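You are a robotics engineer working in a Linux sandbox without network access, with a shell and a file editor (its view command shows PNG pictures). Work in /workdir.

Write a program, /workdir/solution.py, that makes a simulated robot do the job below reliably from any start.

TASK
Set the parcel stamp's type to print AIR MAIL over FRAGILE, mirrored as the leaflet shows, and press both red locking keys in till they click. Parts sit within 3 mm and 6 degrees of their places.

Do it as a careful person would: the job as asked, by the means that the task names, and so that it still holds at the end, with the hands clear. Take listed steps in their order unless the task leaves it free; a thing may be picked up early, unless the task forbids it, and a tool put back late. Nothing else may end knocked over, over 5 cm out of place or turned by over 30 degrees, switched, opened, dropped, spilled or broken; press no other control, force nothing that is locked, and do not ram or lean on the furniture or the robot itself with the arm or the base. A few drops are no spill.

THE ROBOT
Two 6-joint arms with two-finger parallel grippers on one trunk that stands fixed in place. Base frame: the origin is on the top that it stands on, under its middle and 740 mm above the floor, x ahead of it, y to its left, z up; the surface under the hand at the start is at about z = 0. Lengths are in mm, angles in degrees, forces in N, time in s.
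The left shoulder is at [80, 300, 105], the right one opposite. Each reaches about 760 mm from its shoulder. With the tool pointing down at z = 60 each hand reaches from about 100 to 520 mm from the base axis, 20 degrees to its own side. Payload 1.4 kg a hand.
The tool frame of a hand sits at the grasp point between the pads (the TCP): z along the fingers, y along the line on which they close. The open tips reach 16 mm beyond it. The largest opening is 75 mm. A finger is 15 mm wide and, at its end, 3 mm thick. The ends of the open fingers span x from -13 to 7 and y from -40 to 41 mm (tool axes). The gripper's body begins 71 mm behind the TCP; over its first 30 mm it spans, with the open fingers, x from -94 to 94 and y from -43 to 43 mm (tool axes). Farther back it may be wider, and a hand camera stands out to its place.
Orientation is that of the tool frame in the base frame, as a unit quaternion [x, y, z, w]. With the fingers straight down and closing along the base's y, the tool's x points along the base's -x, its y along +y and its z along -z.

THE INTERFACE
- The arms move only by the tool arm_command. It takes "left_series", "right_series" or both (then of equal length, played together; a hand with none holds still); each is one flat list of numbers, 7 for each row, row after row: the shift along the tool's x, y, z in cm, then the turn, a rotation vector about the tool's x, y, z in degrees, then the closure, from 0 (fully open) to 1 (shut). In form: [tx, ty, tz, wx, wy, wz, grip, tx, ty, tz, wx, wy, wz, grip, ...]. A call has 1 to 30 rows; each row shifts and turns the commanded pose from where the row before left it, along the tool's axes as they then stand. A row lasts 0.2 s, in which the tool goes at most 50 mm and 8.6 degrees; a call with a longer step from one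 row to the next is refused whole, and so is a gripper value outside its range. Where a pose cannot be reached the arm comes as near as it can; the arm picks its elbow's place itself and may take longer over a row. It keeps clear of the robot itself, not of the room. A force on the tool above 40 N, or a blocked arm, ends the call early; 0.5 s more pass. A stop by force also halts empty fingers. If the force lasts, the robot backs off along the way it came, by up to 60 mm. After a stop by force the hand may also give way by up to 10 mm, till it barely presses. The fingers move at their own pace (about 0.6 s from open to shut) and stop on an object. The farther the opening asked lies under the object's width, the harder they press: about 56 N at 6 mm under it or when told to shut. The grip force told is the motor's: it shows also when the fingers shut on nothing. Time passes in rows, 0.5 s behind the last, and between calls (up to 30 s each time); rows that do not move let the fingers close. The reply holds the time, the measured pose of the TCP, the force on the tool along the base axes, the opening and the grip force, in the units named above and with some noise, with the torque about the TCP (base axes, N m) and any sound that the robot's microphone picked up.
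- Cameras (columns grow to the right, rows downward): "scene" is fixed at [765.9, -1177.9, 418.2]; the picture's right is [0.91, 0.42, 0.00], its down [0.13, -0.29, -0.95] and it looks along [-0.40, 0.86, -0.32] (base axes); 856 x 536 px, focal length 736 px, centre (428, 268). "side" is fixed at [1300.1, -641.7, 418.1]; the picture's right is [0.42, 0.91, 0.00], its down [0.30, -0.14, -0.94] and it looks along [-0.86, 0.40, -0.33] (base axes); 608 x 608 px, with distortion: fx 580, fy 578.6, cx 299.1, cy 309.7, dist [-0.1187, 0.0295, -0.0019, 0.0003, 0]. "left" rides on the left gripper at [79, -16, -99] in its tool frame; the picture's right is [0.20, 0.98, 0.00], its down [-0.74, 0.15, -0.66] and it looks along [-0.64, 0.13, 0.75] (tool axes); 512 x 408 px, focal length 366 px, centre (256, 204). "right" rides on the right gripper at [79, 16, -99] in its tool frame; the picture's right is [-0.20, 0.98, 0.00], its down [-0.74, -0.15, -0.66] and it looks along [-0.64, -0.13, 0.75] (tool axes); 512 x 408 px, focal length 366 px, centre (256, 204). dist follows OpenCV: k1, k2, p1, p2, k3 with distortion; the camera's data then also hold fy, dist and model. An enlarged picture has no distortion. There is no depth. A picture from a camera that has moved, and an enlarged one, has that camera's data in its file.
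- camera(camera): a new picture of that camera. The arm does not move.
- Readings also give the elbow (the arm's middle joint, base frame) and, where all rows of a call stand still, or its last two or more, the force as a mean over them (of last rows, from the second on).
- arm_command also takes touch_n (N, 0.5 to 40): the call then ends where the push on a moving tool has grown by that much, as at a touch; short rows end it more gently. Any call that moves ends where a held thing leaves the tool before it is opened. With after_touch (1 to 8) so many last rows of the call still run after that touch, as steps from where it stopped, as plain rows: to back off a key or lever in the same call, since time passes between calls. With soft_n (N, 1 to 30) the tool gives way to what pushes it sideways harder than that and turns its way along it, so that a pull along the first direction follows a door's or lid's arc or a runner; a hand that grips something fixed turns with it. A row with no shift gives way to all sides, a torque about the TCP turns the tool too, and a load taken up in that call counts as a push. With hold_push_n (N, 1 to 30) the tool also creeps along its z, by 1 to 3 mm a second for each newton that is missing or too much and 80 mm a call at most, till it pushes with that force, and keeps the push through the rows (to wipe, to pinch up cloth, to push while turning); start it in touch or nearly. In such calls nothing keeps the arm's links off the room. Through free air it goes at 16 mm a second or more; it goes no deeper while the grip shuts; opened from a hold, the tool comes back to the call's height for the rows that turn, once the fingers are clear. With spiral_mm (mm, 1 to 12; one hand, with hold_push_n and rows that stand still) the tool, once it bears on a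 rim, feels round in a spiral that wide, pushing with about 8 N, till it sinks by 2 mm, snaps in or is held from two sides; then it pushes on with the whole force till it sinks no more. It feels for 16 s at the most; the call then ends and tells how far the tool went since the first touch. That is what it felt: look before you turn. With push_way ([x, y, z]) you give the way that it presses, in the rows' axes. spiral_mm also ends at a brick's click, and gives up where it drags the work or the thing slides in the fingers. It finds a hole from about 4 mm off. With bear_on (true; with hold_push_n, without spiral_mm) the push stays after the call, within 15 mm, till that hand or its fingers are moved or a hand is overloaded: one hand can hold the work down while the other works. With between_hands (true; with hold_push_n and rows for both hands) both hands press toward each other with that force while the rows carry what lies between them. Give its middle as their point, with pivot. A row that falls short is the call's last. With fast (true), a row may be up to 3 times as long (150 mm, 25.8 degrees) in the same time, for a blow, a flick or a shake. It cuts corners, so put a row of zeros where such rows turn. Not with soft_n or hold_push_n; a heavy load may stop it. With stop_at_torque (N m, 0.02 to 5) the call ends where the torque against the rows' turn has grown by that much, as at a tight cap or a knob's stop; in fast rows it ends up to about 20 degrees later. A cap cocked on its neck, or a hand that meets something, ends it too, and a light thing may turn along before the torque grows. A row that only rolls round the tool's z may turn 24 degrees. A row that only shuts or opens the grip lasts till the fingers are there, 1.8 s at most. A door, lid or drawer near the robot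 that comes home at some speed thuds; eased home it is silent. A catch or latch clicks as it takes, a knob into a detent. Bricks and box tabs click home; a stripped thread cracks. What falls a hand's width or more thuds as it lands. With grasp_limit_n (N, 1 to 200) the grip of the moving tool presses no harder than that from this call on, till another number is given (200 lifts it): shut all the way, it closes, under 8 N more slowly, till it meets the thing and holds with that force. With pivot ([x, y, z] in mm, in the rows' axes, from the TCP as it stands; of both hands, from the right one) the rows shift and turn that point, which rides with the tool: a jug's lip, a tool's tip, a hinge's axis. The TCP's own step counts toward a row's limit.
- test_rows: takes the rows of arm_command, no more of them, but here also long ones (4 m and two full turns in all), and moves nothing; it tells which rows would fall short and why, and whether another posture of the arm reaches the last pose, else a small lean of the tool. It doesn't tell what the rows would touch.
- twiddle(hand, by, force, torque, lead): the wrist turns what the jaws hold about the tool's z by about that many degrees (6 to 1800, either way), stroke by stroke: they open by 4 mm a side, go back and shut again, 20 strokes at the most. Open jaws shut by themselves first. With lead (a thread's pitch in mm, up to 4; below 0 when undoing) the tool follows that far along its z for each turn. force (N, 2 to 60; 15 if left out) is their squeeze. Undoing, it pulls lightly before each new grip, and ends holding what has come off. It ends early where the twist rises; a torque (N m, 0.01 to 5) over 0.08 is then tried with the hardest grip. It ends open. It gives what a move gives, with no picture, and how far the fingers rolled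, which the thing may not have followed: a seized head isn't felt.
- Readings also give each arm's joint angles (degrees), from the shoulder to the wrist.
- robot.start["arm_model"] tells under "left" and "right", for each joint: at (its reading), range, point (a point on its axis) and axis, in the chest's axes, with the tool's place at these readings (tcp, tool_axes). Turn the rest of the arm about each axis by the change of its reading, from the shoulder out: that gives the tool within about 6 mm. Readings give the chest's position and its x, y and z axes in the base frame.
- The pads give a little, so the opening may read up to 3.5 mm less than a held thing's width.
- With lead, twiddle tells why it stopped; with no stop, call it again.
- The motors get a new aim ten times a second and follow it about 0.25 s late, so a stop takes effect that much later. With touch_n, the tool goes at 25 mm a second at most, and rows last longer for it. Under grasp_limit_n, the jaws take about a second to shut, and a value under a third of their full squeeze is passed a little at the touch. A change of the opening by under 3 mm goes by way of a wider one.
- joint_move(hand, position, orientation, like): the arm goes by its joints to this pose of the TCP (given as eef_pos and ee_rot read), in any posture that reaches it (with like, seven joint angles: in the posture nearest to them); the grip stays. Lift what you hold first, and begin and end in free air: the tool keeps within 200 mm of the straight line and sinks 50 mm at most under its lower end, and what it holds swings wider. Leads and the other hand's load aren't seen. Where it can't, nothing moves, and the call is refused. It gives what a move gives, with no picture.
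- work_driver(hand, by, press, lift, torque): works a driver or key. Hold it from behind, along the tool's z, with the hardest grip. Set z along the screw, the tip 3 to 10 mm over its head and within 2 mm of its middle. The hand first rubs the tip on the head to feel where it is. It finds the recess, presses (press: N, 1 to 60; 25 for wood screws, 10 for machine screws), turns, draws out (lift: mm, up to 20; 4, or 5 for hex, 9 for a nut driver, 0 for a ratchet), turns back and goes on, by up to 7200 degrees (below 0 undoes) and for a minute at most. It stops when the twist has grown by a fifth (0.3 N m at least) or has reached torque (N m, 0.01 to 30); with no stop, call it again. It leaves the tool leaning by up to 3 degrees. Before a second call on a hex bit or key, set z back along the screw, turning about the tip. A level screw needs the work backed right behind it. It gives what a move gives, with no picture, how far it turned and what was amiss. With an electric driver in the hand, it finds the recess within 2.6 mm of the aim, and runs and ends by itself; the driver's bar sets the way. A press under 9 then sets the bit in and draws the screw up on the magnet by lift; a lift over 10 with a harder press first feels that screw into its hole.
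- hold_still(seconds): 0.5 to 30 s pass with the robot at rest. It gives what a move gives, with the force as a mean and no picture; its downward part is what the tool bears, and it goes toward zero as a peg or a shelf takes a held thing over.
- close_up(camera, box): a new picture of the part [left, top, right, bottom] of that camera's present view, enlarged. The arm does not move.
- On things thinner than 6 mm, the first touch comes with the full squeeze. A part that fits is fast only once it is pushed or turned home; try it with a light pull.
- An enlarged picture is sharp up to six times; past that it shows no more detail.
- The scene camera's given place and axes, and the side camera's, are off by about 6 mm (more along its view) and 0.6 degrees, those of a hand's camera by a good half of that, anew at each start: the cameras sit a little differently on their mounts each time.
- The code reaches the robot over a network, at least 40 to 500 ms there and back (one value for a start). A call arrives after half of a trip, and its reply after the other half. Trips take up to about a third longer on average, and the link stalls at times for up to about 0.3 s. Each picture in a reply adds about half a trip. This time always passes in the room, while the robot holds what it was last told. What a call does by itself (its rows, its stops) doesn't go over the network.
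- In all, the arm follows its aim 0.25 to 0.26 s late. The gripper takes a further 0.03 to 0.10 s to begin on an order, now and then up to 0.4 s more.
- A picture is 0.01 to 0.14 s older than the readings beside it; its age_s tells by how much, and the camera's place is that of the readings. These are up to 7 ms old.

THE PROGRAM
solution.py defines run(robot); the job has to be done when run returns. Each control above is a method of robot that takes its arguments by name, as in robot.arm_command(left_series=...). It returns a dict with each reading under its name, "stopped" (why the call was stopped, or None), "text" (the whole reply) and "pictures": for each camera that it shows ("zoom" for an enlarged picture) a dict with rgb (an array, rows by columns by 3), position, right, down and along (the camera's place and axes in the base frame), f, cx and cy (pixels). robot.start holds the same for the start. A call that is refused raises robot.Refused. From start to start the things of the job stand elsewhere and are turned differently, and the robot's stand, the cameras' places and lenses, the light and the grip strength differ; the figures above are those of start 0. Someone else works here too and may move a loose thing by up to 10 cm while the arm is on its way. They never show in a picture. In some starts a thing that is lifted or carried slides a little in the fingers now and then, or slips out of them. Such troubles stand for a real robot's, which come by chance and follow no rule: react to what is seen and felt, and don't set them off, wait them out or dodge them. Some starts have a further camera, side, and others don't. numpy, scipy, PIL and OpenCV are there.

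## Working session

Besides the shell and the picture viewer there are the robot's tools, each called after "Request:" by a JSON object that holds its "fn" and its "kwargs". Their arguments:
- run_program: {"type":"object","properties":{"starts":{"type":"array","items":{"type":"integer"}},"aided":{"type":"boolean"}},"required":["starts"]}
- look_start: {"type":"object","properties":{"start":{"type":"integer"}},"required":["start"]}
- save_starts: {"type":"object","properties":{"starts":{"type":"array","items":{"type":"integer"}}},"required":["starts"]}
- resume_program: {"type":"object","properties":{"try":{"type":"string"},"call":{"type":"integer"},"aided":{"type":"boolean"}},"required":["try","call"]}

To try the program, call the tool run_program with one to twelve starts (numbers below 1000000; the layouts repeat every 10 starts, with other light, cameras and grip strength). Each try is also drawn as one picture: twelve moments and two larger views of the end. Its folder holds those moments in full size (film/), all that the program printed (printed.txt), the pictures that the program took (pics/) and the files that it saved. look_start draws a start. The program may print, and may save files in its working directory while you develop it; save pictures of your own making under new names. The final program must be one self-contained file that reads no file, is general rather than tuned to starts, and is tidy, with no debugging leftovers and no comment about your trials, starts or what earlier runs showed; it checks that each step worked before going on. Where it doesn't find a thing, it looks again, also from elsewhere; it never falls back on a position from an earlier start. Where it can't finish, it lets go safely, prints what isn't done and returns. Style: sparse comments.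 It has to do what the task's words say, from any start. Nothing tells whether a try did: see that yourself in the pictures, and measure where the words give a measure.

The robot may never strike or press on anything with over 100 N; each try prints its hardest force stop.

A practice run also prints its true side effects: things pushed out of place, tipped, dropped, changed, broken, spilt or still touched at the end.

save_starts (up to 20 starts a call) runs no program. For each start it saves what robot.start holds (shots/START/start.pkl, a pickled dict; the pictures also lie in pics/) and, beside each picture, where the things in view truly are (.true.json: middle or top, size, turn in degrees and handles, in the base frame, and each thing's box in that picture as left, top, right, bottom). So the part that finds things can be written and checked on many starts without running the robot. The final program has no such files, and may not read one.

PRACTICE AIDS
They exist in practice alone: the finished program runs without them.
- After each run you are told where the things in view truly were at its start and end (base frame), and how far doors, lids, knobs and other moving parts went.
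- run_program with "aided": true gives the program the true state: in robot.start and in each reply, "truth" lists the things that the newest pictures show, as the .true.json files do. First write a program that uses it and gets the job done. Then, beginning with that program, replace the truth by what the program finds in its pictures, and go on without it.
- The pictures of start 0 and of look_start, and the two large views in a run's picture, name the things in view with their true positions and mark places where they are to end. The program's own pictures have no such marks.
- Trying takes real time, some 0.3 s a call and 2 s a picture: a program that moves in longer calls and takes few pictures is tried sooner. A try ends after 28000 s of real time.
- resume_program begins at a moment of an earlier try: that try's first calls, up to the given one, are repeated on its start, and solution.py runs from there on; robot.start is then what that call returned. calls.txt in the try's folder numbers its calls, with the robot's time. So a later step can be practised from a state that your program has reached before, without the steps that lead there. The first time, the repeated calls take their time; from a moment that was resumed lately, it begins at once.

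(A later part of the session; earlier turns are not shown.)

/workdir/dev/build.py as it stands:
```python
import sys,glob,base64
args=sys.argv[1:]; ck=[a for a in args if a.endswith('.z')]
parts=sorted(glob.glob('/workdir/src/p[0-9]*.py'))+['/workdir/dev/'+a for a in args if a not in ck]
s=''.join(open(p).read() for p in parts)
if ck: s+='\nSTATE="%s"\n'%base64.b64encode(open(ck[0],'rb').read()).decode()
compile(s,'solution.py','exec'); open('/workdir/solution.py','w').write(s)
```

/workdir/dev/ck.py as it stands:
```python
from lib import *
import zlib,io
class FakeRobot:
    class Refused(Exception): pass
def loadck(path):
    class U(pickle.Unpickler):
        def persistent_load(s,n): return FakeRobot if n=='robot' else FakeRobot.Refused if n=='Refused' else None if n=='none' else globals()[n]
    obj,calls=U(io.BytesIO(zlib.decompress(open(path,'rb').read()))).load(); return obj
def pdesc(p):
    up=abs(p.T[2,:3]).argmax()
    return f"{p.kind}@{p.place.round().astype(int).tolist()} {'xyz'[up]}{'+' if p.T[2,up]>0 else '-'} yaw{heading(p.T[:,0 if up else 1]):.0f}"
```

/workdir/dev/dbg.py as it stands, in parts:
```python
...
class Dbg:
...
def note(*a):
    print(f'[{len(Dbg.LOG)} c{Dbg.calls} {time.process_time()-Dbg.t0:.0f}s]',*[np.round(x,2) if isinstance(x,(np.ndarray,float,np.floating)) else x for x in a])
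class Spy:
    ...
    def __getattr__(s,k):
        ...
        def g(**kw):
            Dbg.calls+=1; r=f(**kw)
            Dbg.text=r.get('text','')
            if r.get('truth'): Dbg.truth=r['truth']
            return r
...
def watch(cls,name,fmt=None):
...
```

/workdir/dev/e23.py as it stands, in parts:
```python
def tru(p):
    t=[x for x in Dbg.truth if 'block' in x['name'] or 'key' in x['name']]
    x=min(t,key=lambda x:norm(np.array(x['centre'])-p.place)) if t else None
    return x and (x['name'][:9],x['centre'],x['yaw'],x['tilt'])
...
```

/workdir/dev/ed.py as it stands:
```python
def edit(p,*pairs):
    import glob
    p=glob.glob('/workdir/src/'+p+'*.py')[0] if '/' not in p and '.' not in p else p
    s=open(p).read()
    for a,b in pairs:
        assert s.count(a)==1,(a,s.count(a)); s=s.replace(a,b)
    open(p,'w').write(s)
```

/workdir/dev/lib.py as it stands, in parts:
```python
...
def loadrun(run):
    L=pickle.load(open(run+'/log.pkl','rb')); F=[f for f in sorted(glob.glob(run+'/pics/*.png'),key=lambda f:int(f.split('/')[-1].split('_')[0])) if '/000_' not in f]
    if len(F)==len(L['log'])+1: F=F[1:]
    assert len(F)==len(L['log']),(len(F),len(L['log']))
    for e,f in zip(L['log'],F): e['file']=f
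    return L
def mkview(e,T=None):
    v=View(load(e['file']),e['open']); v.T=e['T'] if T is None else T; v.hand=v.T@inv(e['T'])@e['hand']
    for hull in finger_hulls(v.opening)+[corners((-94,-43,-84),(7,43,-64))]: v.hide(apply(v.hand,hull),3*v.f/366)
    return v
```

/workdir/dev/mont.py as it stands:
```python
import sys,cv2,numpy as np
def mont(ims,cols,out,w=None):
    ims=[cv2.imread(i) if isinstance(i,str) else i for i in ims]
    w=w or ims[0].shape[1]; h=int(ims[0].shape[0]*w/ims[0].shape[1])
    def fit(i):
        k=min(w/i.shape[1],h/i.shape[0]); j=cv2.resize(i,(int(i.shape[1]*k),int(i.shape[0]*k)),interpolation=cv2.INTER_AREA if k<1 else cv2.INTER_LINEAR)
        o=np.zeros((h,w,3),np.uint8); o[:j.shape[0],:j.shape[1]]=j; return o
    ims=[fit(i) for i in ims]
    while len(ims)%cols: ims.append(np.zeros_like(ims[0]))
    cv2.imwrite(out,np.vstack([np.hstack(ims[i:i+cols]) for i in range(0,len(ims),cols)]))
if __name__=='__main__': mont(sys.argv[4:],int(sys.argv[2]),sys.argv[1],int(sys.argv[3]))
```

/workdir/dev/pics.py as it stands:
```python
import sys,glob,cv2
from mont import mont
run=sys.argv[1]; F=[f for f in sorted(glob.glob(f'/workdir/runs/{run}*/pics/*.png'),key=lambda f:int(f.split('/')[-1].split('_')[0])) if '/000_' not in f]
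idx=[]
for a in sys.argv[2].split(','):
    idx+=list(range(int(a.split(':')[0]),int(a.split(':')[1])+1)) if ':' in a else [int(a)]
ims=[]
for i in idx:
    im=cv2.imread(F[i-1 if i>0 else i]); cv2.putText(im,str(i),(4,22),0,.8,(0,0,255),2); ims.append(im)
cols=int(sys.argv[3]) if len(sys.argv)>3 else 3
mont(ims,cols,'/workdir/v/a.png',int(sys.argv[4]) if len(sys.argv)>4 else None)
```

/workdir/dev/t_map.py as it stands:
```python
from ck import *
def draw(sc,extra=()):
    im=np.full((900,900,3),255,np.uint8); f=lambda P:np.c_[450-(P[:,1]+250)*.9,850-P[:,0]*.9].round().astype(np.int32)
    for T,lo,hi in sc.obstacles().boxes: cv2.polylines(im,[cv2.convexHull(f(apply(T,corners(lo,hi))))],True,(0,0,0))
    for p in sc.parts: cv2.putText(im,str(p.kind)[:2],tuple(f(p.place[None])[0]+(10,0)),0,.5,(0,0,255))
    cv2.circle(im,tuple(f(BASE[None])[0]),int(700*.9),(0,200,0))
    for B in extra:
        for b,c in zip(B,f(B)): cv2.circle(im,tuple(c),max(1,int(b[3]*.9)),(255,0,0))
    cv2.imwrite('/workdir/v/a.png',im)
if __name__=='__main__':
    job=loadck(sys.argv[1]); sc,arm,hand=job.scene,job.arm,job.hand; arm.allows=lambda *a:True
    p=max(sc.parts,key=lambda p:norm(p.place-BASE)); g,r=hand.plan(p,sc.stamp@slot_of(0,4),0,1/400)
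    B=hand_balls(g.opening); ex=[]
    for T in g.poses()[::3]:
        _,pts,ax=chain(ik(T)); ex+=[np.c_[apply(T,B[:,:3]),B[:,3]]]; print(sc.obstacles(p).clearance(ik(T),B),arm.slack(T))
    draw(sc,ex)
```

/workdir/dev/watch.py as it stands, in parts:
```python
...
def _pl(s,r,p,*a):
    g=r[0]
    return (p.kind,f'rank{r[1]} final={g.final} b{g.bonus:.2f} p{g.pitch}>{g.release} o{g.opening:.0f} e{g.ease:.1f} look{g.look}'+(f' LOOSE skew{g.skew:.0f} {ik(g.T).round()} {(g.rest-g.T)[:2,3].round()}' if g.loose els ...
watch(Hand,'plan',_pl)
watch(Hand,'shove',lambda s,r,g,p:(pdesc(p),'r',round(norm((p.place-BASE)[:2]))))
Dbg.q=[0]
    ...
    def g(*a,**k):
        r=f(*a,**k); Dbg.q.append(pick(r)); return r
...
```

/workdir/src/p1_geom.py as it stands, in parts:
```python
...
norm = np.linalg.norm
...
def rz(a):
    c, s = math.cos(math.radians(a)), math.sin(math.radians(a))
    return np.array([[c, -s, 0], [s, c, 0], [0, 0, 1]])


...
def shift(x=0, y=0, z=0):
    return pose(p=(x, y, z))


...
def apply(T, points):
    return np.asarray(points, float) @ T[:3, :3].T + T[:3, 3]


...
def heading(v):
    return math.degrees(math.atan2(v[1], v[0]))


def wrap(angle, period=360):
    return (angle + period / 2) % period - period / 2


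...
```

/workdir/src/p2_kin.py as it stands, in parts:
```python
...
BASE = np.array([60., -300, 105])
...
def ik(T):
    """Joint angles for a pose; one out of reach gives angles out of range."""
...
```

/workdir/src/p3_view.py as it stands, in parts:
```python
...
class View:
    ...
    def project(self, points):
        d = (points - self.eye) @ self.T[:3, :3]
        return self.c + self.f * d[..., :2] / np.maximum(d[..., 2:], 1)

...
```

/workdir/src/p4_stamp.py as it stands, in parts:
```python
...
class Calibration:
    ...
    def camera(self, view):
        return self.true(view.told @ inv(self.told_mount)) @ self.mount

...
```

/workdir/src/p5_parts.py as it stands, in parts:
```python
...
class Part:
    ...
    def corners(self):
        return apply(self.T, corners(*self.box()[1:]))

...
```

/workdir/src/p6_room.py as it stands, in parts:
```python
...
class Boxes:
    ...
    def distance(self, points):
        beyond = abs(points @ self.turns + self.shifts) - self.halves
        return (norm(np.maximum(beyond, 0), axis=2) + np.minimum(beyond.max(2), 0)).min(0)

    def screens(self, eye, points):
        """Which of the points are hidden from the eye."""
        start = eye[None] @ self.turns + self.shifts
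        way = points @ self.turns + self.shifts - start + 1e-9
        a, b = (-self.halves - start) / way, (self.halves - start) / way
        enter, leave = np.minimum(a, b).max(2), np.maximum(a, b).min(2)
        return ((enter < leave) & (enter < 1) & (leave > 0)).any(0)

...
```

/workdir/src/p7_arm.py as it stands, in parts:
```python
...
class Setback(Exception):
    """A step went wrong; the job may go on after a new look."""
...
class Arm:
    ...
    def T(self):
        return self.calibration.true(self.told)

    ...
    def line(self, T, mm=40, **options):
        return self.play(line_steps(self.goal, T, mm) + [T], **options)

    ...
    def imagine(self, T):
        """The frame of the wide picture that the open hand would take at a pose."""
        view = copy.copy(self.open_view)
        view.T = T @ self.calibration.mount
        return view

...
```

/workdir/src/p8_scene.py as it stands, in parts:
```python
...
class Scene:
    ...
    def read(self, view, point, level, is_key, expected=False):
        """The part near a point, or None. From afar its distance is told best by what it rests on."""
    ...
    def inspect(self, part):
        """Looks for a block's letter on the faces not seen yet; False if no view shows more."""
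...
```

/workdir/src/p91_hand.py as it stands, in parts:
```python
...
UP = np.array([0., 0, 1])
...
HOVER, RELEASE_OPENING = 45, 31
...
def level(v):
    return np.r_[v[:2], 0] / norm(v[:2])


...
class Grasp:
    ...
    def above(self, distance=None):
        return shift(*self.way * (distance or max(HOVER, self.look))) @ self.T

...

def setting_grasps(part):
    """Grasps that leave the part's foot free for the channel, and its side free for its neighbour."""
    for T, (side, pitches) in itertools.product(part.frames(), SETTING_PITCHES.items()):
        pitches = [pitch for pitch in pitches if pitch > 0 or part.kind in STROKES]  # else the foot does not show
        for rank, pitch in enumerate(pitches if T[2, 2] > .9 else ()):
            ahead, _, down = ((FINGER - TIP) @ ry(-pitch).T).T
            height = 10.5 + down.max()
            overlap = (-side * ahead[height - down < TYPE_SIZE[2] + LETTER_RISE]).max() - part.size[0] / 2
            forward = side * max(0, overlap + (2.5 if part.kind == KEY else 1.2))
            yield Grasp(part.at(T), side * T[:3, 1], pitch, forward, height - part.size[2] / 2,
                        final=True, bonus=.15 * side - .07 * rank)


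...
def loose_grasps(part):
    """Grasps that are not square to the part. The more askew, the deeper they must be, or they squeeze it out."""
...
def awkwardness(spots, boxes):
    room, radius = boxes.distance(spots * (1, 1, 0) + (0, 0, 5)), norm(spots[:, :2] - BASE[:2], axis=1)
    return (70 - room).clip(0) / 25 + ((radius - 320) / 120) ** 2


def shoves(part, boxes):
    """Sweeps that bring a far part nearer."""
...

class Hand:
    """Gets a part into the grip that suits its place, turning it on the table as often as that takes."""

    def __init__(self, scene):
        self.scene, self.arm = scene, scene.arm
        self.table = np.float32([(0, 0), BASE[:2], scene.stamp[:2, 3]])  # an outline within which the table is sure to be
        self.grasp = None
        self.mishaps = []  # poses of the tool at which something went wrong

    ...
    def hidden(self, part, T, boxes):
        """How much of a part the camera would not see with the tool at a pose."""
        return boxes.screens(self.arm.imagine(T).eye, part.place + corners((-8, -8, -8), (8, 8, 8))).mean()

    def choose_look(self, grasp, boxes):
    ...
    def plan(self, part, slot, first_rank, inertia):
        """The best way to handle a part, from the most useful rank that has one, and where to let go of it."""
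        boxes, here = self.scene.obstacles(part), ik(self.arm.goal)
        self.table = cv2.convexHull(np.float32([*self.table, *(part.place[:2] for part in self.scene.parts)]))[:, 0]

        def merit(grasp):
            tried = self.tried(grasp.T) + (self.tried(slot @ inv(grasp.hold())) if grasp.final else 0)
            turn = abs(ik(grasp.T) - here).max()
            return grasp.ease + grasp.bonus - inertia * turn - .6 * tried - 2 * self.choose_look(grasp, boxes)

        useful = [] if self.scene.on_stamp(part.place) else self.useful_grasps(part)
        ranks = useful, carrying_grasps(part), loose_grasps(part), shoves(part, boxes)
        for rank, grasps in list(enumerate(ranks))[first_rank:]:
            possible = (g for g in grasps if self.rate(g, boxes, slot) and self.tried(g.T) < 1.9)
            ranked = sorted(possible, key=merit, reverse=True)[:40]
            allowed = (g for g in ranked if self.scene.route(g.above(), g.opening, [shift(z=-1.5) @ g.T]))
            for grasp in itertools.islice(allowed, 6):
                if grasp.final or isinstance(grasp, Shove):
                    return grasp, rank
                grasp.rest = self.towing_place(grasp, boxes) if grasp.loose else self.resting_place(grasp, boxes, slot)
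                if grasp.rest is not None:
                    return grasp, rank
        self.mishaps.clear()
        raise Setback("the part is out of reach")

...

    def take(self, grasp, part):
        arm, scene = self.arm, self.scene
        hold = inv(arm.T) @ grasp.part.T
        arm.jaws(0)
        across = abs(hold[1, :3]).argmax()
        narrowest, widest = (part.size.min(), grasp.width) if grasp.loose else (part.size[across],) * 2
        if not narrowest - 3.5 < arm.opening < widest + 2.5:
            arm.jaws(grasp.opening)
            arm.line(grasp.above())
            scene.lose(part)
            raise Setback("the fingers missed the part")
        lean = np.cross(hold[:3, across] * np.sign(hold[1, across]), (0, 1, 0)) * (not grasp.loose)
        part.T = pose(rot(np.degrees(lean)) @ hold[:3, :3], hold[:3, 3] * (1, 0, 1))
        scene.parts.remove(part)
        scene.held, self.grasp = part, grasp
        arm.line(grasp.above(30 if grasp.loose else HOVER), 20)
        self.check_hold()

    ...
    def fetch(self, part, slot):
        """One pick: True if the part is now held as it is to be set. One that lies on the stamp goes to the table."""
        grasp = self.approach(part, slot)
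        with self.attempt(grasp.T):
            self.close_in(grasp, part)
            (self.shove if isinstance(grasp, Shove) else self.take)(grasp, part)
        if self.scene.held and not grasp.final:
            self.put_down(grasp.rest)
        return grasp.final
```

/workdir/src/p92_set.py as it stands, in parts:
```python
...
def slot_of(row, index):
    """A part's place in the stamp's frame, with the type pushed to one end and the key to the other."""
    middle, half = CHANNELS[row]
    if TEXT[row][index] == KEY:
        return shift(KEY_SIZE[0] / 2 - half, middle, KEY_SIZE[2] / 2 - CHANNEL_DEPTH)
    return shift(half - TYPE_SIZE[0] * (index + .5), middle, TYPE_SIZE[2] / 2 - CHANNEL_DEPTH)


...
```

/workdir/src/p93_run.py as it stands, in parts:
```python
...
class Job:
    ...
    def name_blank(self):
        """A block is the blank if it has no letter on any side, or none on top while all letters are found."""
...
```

View /workdir/v/a.png

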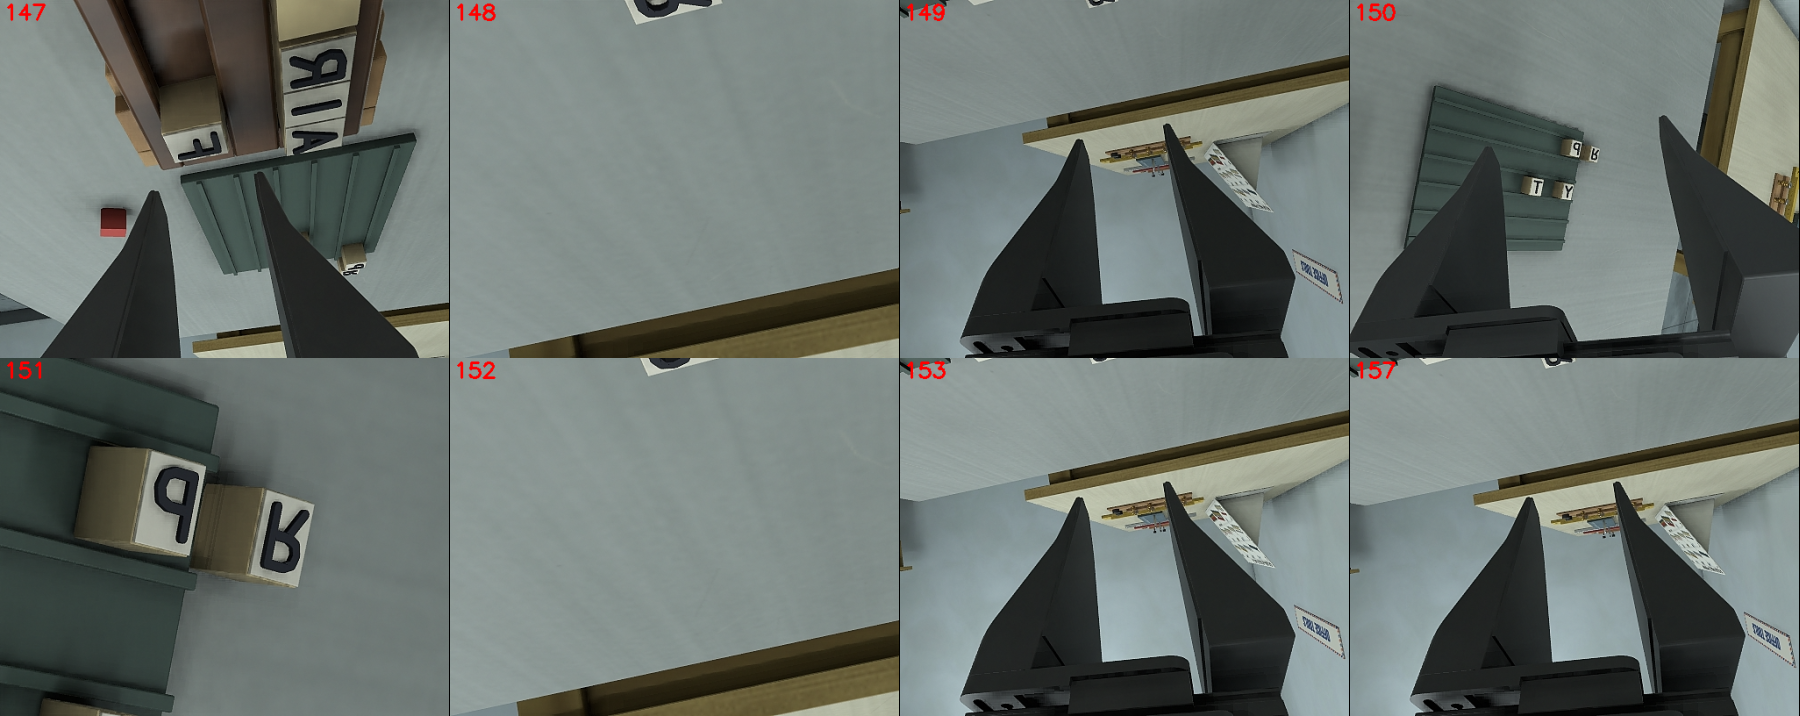

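```bash
cd /workdir/dev; cat e23.py; python3 - <<'E'
from ed import edit
edit('p91',('''        return boxes.screens(self.arm.imagine(T).eye, part.place + corners((-8, -8, -8), (8, 8, 8))).mean()
''','''        view, points = self.arm.imagine(T), part.place + corners((-8, -8, -8), (8, 8, 8))
        return (boxes.screens(view.eye, points) | (view.project(points)[:, 1] < 10)).mean()
'''),
('''def setting_grasps(part):''','''class Drag(Grasp):
    """The open hand lies flat and rolled, which reaches farthest; its lower fingertip bears on a part's top to draw it."""

    def __init__(self, part, closing, pitch, roll, opening, beyond, sweep):
        super().__init__(part, closing, pitch, roll=roll)
        tip = (part.place + beyond * np.cross(self.closing, UP))[:2]
        corner = 7, -np.sign(roll) * (opening / 2 + 3), 16
        self.T[:3, 3] = (*tip, part.corners()[:, 2].max() + 3) - self.T[:3, :3] @ corner
        self.way, self.sweep, self.openings = level(self.way) * .5 + UP, sweep, [opening]

    def poses(self):
        later = [shift(*self.sweep * share - 6 * UP) @ self.T for share in (0, .5, 1)]
        return super().poses() + later + [shift(*self.sweep) @ self.above()]


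def setting_grasps(part):'''),
('''class Hand:''','''def drags(part, boxes):
    """Pulls that bring a far part nearer."""
    outward, sweeps = heading(part.place - BASE), []
    for turn, length in itertools.product(range(90, 271, 15), (15, 25, 40, 60)):
        path = part.place + np.outer(np.linspace(0, length, 5), rz(outward + turn)[:, 0])
        room = boxes.distance(path * (1, 1, 0) + (0, 0, 5))
        if room.min() >= min(18, room[0]):
            sweeps.append((-np.diff(awkwardness(path, boxes)).sum() - length / 150, path[-1] - path[0]))
    for gain, sweep in sorted(sweeps, key=lambda s: -s[0])[:3]:
        for side, turn, pitch, roll, opening, beyond in itertools.product(
                (1, -1), (-16, -6, 4, 14), (62, 68, 74, 80), (55, 70, 82), (45, 70), (0, 5, 10)):
            drag = Drag(part, rz(outward + side * turn)[:, 1], pitch, side * roll, opening, beyond, sweep)
            drag.bonus = gain + beyond / 10
            if gain > 0 and norm(part.place - BASE) > 560:
                yield drag


class Hand:'''),
('loose_grasps(part), shoves(part, boxes)','loose_grasps(part), drags(part, boxes)'),
('if grasp.final or isinstance(grasp, Shove):','if grasp.final or isinstance(grasp, Drag):'),
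('(self.shove if isinstance(grasp, Shove) else self.take)','(self.drag if isinstance(grasp, Drag) else self.take)'),
('''    def take(self, grasp, part):''','''    def drag(self, drag, part):
        arm, bearing = self.arm, shift(z=-14) @ self.arm.goal
        stopped = arm.line(bearing, 3) or arm.line(shift(*drag.sweep) @ bearing, 4)
        part.T = shift(*drag.sweep) @ part.T
        arm.line(shift(z=HOVER + 10) @ arm.goal, 12)
        if stopped:
            raise Setback(stopped)

    def take(self, grasp, part):'''))
s=open('watch.py').read()
s=s.replace("f' SHOVE {wrap(heading(g.sweep)-heading(p.place-BASE)):.0f} L{g.length} turn{wrap(heading(g.closing)-90-heading(p.place-BASE)):.0f} {ik(g.T).round()}' if isinstance(g,Shove)","f' DRAG {wrap(heading(g.sweep)-heading(p.place-BASE)):.0f} L{norm(g.sweep):.0f} turn{wrap(heading(g.closing)-90-heading(p.place-BASE)):.0f} {ik(g.T).round()}' if isinstance(g,Drag)").replace("watch(Hand,'shove'","watch(Hand,'drag'")
open('watch.py','w').write(s)
E
cat > t_x.py <<'E'
from ck import *
import t_map
job=loadck(glob.glob('../runs/041_start52/ck_*.z')[0]); sc,arm,hand=job.scene,job.arm,job.hand; arm.allows=lambda *a:True
for p in sorted(sc.parts,key=lambda p:-norm(p.place-BASE))[:2]:
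    t=time.time()
    try: g,r=hand.plan(p,sc.stamp@slot_of(0,4),0,1/400); print(pdesc(p),r,g.pitch,g.opening,g.bonus,g.ease,g.look,g.sweep,apply(g.T,(7,0,16))-p.place,ik(g.T),time.time()-t)
    except Setback as e: print(pdesc(p),e)
t_map.draw(sc)
E
OMP_NUM_THREADS=1 python3 t_x.py
```

```text
def tru(p):
    t=[x for x in Dbg.truth if 'block' in x['name'] or 'key' in x['name']]
    x=min(t,key=lambda x:norm(np.array(x['centre'])-p.place)) if t else None
    return x and (x['name'][:9],x['centre'],x['yaw'],x['tilt'])
WANT=[(104,-215),(435,-166),(755,-361)]
def run(robot):
    if STATE: job=restore(Spy(robot))
    else:
        job=Job(Spy(robot)); job.arm.park_left(); job.arm.line(polar(0,300,170,5)); job.persist(job.survey,3)
    sc,arm,hand=job.scene,job.arm,job.hand; Dbg.S0=sc.stamp; slot=sc.stamp@slot_of(0,4)
    try:
      for p in list(sc.parts):
          while p.kind is None and p in sc.parts and sc.inspect(p): pass
      job.name_blank()
      todo=[min(sc.parts,key=lambda p:norm(p.place[:2]-xy)) for xy in WANT]
      note('TODO',[pdesc(p) for p in todo])
      for part in todo:
        note('=====',pdesc(part))
        for k in range(9):
            try:
                if part not in sc.parts: part=min(sc.parts,key=lambda p:norm(p.place-part.place)); note('now',pdesc(part))
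                if part.kind is None:
                    part.looks=0
                    if sc.inspect(part): continue
                    if job.name_blank(): continue
                    if len(part.unseen_faces()): part.face_toward(part.unseen_faces()[0])
                if hand.fetch(part,slot): note('FINAL'); hand.lay_aside(slot); break
                note('truth',tru(part))
            except job.troubles as e:
                note('!! SETBACK',e); job.recover()
    finally: dump(sc)
R@[788, -525, 11] z+ yaw51 3 80 70 1.8030599704785648 0.7618462146834066 20 [-53.05 -28.04   0.  ] [15.09 18.86 46.2 ] [-20.14  77.4   33.75 -11.07  83.11  53.78] 1.3085668087005615
key@[809, -281, 14] y+ yaw-71 3 80 45 1.8236068345808776 1.0895256609903161 110 [-41.36 -43.46   0.  ] [ 8.1   5.92 42.01] [ -6.82  81.07  31.2  -11.48  68.11  77.94] 1.7429561614990234
```

View /workdir/v/a.png

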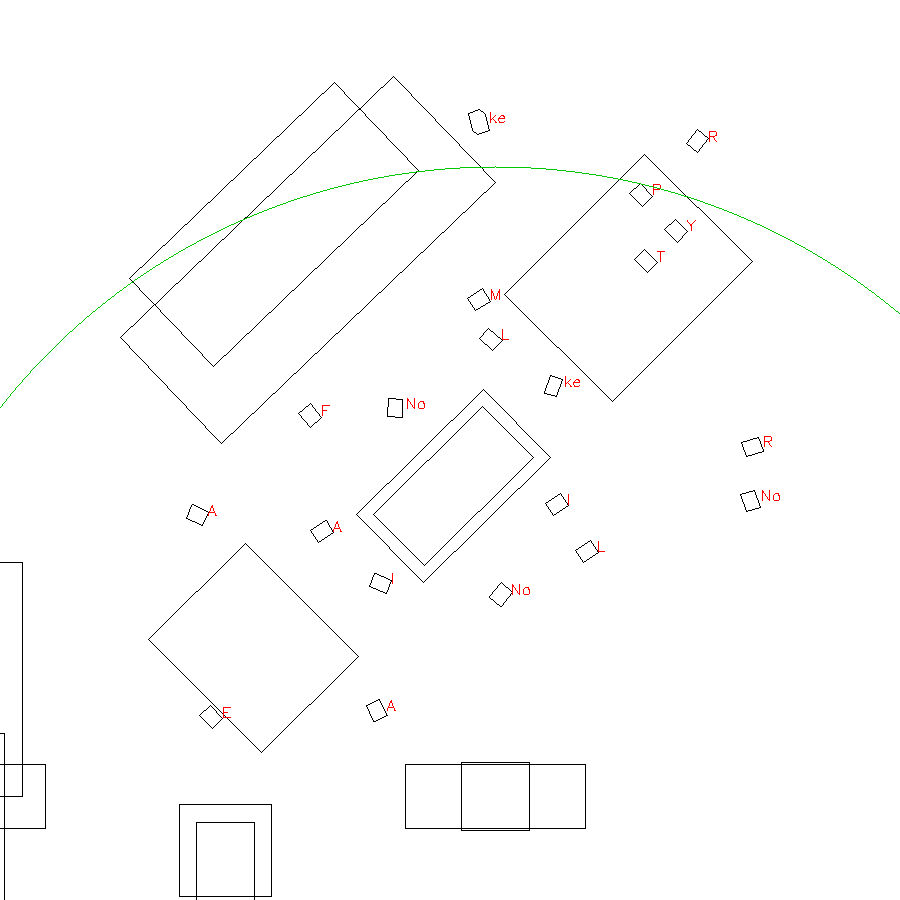

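```bash
cd /workdir/dev; sed -i 's/^WANT=.*/WANT=[(788,-525),(809,-281)]/' e23.py; python3 - <<'E'
s=open('e23.py').read()
s=s.replace("""      for p in list(sc.parts):
          while p.kind is None and p in sc.parts and sc.inspect(p): pass
      job.name_blank()
""","").replace("note('truth',tru(part))","robot.camera(camera='scene'); Dbg.truth=robot.camera(camera='scene').get('truth') or []; Dbg.calls+=2; note('truth',tru(part))").replace("robot.camera(camera='scene'); Dbg.truth","Dbg.truth").replace("Dbg.calls+=2","Dbg.calls+=1")
open('e23.py','w').write(s)
E
ls ../runs/041_start52/*.z; python3 build.py dbg.py watch.py e23.py ../runs/041_start52/ck_0149.z
```

```text
../runs/041_start52/ck_0149.z
```

Request:
{"fn": "resume_program", "kwargs": {"try": "041_start52", "call": 149, "aided": true}}

```text
start 52: the program ran to its end; ended at 499 s after 177 calls; force stops 0; side effects: none; picture: runs/043_start52/film.png
truly, at the start (base frame, mm): letter a type block middle [349.0, 30.0, 12.0], turned 157.0 degrees; letter a type block middle [334.0, -106.0, 12.0], turned 34.0 degrees; letter a type block middle [137.0, -168.0, 12.0], turned -65.0 degrees; letter i type block middle [267.0, -306.0, 12.0], turned -128.0 degrees; letter i type block middle [278.0, -172.0, 12.0], turned 158.0 degrees; letter i type block middle [364.0, -364.0, 12.0], turned 33.0 degrees; letter r type block middle [763.0, -520.0, 12.0], turned 51.0 degrees; letter r type block middle [428.0, -580.0, 12.0], turned -161.0 degrees; blank type block middle [369.0, -578.0, 11.0], turned -72.0 degrees; letter m type block middle [589.0, -278.0, 12.0], turned -148.0 degrees; letter l type block middle [312.0, -397.0, 12.0], turned 35.0 degrees; letter l type block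 middle [545.0, -291.0, 12.0], turned -41.0 degrees; letter f type block middle [463.0, -92.0, 12.0], turned -50.0 degrees; letter g type block middle [473.0, -187.0, 12.0], turned -91.0 degrees; letter e type block middle [128.0, 12.0, 12.0], turned -47.0 degrees; locking key middle [494.0, -360.0, 10.0], turned -108.0 degrees
truly, at the end (base frame, mm): letter a type block middle [349.0, 30.0, 12.0], turned 157.0 degrees; letter a type block middle [334.0, -106.0, 12.0], turned 34.0 degrees; letter a type block middle [137.0, -168.0, 12.0], turned -65.0 degrees; letter i type block middle [267.0, -306.0, 12.0], turned -128.0 degrees; letter i type block middle [278.0, -172.0, 12.0], turned 158.0 degrees; letter i type block middle [364.0, -364.0, 12.0], turned 33.0 degrees; letter r type block middle [333.0, -479.0, 12.0], turned 46.0 degrees; letter r type block middle [428.0, -580.0, 12.0], turned -161.0 degrees; blank type block middle [369.0, -578.0, 11.0], turned -72.0 degrees; letter m type block middle [408.0, -440.0, 12.0], turned -60.0 degrees; letter l type block middle [312.0, -397.0, 12.0], turned 35.0 degrees; letter l type block middle [545.0, -291.0, 12.0], turned -41.0 degrees; letter f type block middle [463.0, -92.0, 12.0], turned -50.0 degrees; letter g type block middle [473.0, -187.0, 12.0], turned -91.0 degrees; letter e type block middle [128.0, 12.0, 12.0], turned -47.0 degrees; locking key middle [494.0, -360.0, 10.0], turned -108.0 degrees
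7s] FINAL
[19 c244 28s] check_hold 1.82 19.4 [ 0.9  0.3 18. ] [ 0. -0. 90.]
[19 c247 28s] put_down R@[352, -485, 11] z+ yaw46
[19 c247 28s] ===== key@[809, -281, 14] y+ yaw-71
[19 c248 29s] plan key rank3 final=False b1.82 p80>80 o45 e1.1 look110 DRAG -135 L60 turn14 [ -7.  81.  31. -11.  68.  78.]
[20 c251 30s] reread True key@[809, -281, 14] y+ yaw-71 0.0
[21 c253 31s] plan key rank3 final=False b1.82 p80>80 o45 e1.1 look110 DRAG -135 L60 turn14 [ -7.  81.  31. -11.  68.  78.]
[22 c256 31s] reread False key@[809, -281, 14] y+ yaw-71 0.0
[22 c257 31s] !! SETBACK the part is not between the fingers
[22 c257 31s] recover None
[22 c258 33s] plan key rank3 final=False b1.24 p80>80 o70 e1.4 look110 DRAG -150 L60 turn14 [ -7.  78.  35. -12.  68.  78.]
[23 c261 33s] reread True key@[809, -281, 14] y+ yaw-71 0.0
[24 c263 35s] plan key rank3 final=False b1.24 p80>80 o70 e1.4 look110 DRAG -150 L60 turn14 [ -7.  78.  35. -12.  68.  78.]
[25 c266 35s] reread True key@[809, -281, 14] y+ yaw-71 0.0
[25 c273 35s] drag key@[758, -313, 14] y+ yaw-71 r 698
[25 c274 35s] truth ('letter m ', [589.0, -278.0, 12.0], -148.0, 0)
[25 c275 46s] plan key rank3 final=False b3.87 p74>74 o45 e2.0 look9 DRAG -150 L60 turn14 [ -9.  63.  60. -16.  69.  64.]
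[26 c278 46s] reread False key@[758, -313, 14] y+ yaw-71 0.0
[26 c278 46s] lose key@[758, -313, 14] y+ yaw-71
[28 c280 46s] !! SETBACK the part is not where it was
[28 c281 46s] recover None
[28 c281 46s] now M@[612, -282, 11] z+ yaw-148
[28 c282 47s] plan M rank1 final=False b0.00 p46>31 o32 e2.0 look9
[29 c286 47s] reread True M@[609, -280, 11] z+ yaw-149 0.3
[30 c287 48s] reread True L@[565, -294, 10] z+ yaw-41 -0.9
[31 c289 48s] plan M rank1 final=False b0.00 p46>31 o32 e2.0 look9
[32 c293 48s] reread True M@[609, -283, 10] z+ yaw-149 -0.3
[33 c297 48s] check_hold 1.87 14.8 [ 0.5  0.4 23.2] [ 0. -1. 90.]
[34 c300 49s] check_hold 1.86 14.8 [ 0.5  0.4 23.3] [  0. -16.  74.]
[34 c303 49s] put_down M@[431, -444, 11] z+ yaw-59
[34 c304 49s] truth ('letter m ', [408.0, -440.0, 12.0], -59.0, 0)
[34 c305 49s] plan M rank0 final=True b0.15 p24>24 o36 e2.0 look9
[35 c308 49s] reread True M@[429, -445, 9] z+ yaw-60 -1.9
[37 c311 50s] plan M rank0 final=True b0.15 p24>24 o36 e2.0 look9
[38 c314 50s] reread True M@[428, -446, 9] z+ yaw-60 -1.2
[39 c320 50s] check_hold 1.83 19.1 [ 2.2  0.2 18.4] [ 1.  0. 90.]
[39 c320 50s] FINAL
[40 c323 50s] check_hold 1.83 19.1 [ 2.1  0.2 18.5] [ 1.  0. 90.]
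[40 c326 50s] put_down M@[428, -446, 11] z+ yaw-60
```

```bash
cd /workdir/dev; head -42 ../runs/043_start52/printed.txt | cut -c1-200; python3 - <<'E'
import glob
F=sorted(glob.glob('/workdir/runs/043_start52/pics/*.png'),key=lambda f:int(f.split('/')[-1].split('_')[0])); print([(i+1,f.split('/')[-1]) for i,f in enumerate(F)])
E
python3 pics.py 043_start52 1:4,23:30 4 450
```

```text
[0 c149 0s] TODO ['R@[788, -525, 11] z+ yaw51', 'key@[809, -281, 14] y+ yaw-71']
[0 c149 0s] ===== R@[788, -525, 11] z+ yaw51
[0 c150 1s] plan R rank3 final=False b1.80 p80>80 o70 e0.8 look20 DRAG -135 L60 turn4 [-20.  77.  34. -11.  83.  54.]
[1 c155 2s] reread True R@[785, -526, 13] z+ yaw51 2.7
[2 c157 3s] plan R rank3 final=False b2.28 p80>80 o70 e0.6 look20 DRAG -135 L60 turn4 [-20.  79.  30.  -9.  83.  54.]
[3 c161 3s] reread True R@[787, -526, 14] z+ yaw51 3.2
[3 c166 3s] drag R@[733, -554, 14] z+ yaw51 r 720
[3 c167 3s] truth ('letter r ', [720.0, -544.0, 12.0], 46.0, 0)
[3 c168 11s] plan R rank3 final=False b1.87 p74>74 o45 e2.0 look9 DRAG -120 L60 turn14 [-28.  70.  47.  -9.  69.  64.]
[4 c171 12s] reread True R@[743, -551, 13] z+ yaw45 2.1
[5 c173 17s] plan R rank3 final=False b1.92 p74>74 o45 e2.0 look9 DRAG -120 L60 turn4 [-25.  68.  51. -13.  81.  68.]
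[6 c177 17s] reread True R@[742, -548, 14] z+ yaw45 3.3
[6 c182 17s] drag R@[696, -587, 14] z+ yaw45 r 697
[6 c183 17s] truth ('letter r ', [680.0, -579.0, 12.0], 45.0, 0)
[6 c184 22s] plan R rank2 final=False b-1.43 p53>53 o39 e1.5 look9 LOOSE skew19 [-24.  68.  35.  24.  98.  30.] [-140.    0.]
[7 c188 22s] reread True R@[703, -585, 13] z+ yaw44 2.7
[8 c190 25s] plan R rank2 final=False b-1.62 p55>55 o39 e1.3 look9 LOOSE skew22 [-25.  67.  39.  19.  93.  30.] [-140.    0.]
[9 c194 26s] reread True R@[703, -591, 13] z+ yaw37 2.8
[9 c199 26s] check_hold 0 15.0 [ 5.5 -0.  18.4] [ 0.  0. 90.]
[9 c201 26s] check_hold 0 15.1 [ 5.5 -0.  18.4] [ 0.  1. 89.]
[9 c204 26s] put_down R@[565, -587, 11] z+ yaw44
[9 c205 26s] truth ('letter r ', [548.0, -574.0, 12.0], 46.0, 0)
[9 c206 26s] plan R rank1 final=False b0.00 p46>31 o32 e2.0 look9
[10 c209 26s] reread True R@[570, -581, 11] z+ yaw45 0.9
[11 c211 26s] plan R rank1 final=False b0.00 p46>31 o32 e2.0 look9
[12 c214 27s] reread True R@[569, -581, 11] z+ yaw45 0.8
[13 c220 27s] check_hold 1.85 14.9 [ 1.6  0.1 24.4] [ 0. -0. 90.]
[14 c223 27s] check_hold 1.85 14.9 [ 1.7  0.1 24.4] [-0. 15. 75.]
[14 c226 27s] put_down R@[357, -490, 11] z+ yaw45
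[14 c227 27s] truth ('letter r ', [334.0, -481.0, 12.0], 46.0, 0)
[14 c228 27s] plan R rank0 final=True b0.15 p24>24 o36 e2.0 look9
[15 c231 27s] reread True R@[353, -486, 9] z+ yaw46 -1.1
[16 c233 27s] plan R rank0 final=True b0.15 p24>24 o36 e2.0 look9
[17 c236 27s] reread True R@[354, -485, 10] z+ yaw45 -0.6
[18 c241 27s] check_hold 1.82 19.4 [ 0.9  0.3 18. ] [-0.  0. 90.]
[18 c241 27s] FINAL
[19 c244 28s] check_hold 1.82 19.4 [ 0.9  0.3 18. ] [ 0. -0. 90.]
[19 c247 28s] put_down R@[352, -485, 11] z+ yaw46
[19 c247 28s] ===== key@[809, -281, 14] y+ yaw-71
[19 c248 29s] plan key rank3 final=False b1.82 p80>80 o45 e1.1 look110 DRAG -135 L60 turn14 [ -7.  81.  31. -11.  68.  78.]
[20 c251 30s] reread True key@[809, -281, 14] y+ yaw-71 0.0
[21 c253 31s] plan key rank3 final=False b1.82 p80>80 o45 e1.1 look110 DRAG -135 L60 turn14 [ -7.  81.  31. -11.  68.  78.]
[(1, '179_right.png'), (2, '186_zoom.png'), (3, '187_right.png'), (4, '192_zoom.png'), (5, '199_scene.png'), (6, '203_zoom.png'), (7, '204_right.png'), (8, '210_zoom.png'), (9, '217_scene.png'), (10, '222_zoom.png'), (11, '223_right.png'), (12, '229_zoom.png'), (13, '241_scene.png'), (14, '245_zoom.png'), (15, '246_right.png'), (16, '250_zoom.png'), (17, '256_zoom.png'), (18, '260_zoom.png'), (19, '264_scene.png'), (20, '268_zoom.png'), (21, '269_right.png'), (22, '273_zoom.png'), (23, '278_zoom.png'), (24, '281_zoom.png'), (25, '289_zoom.png'), (26, '290_right.png'), (27, '294_zoom.png'), (28, '300_zoom.png'), (29, '301_right.png'), (30, '305_zoom.png'), (31, '314_scene.png'), (32, '318_zoom.png'), (33, '319_right.png'), (34, '320_zoom.png'), (35, '327_zoom.png'), (36, '328_zoom.png'), (37, '329_right.png'), (38, '334_zoom.png'), (39, '338_zoom.png'), (40, '341_zoom.png'), (41, '346_scene.png'), (42, '350_zoom.png'),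 (43, '351_right.png'), (44, '352_zoom.png'), (45, '356_zoom.png'), (46, '362_zoom.png'), (47, '365_zoom.png')]
```

View /workdir/v/a.png

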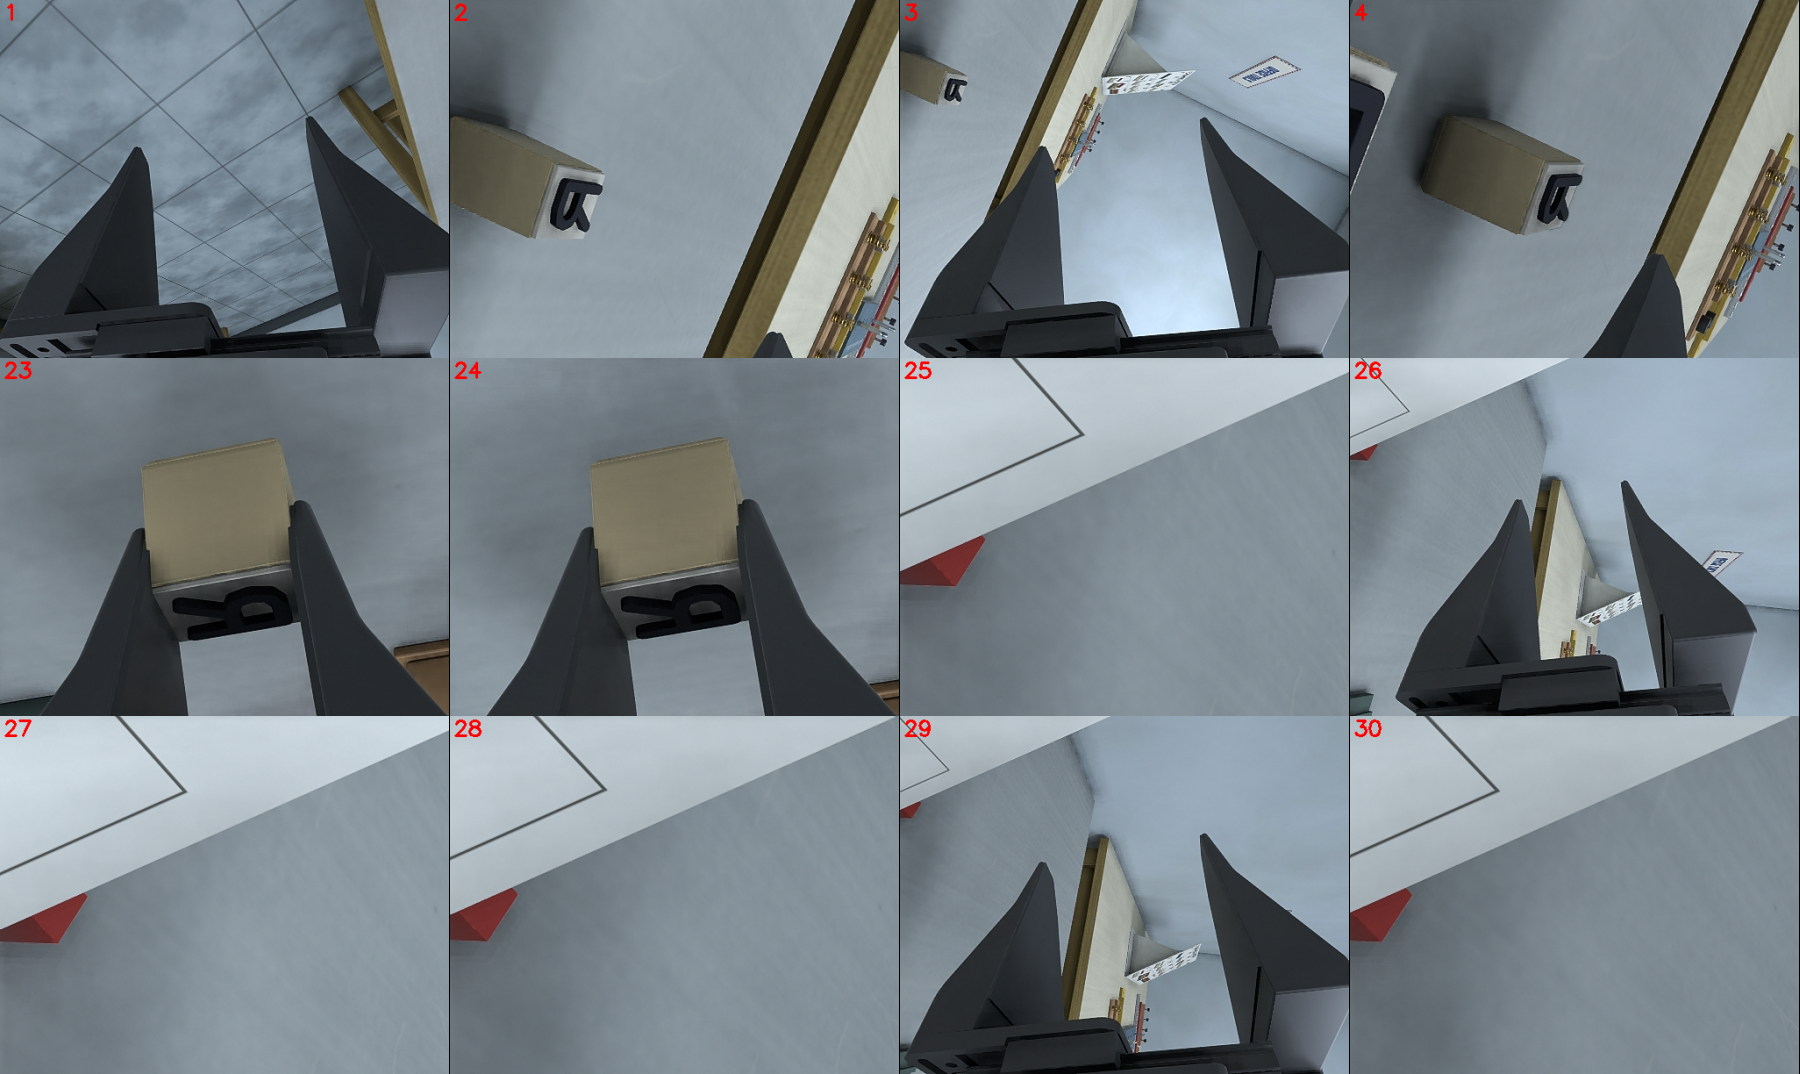

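```bash
cd /workdir/dev; python3 - <<'E'
import cv2,glob
from mont import mont
R='/workdir/runs/043_start52/pics/'
ims=[cv2.resize(cv2.imread(R+n)[250:400,520:760],None,fx=3,fy=3,interpolation=cv2.INTER_CUBIC) for n in ('264_scene.png','314_scene.png')]+[cv2.imread(R+n) for n in ('318_zoom.png','319_right.png','320_zoom.png')]
from ck import *
L=loadrun('../runs/041_start52')
for i,e in enumerate(L['log'][:61]):
    v=mkview(e); uv=v.project(np.array([809,-281,10.]))
    if v.f>400 and (uv>100).all() and (uv<400).all(): ims.append(cv2.imread(e['file'])); print(i,v.eye)
mont(ims,3,'/workdir/v/a.png',600)
E
```

```text
51 [ 450.27 -339.46  218.46]
```

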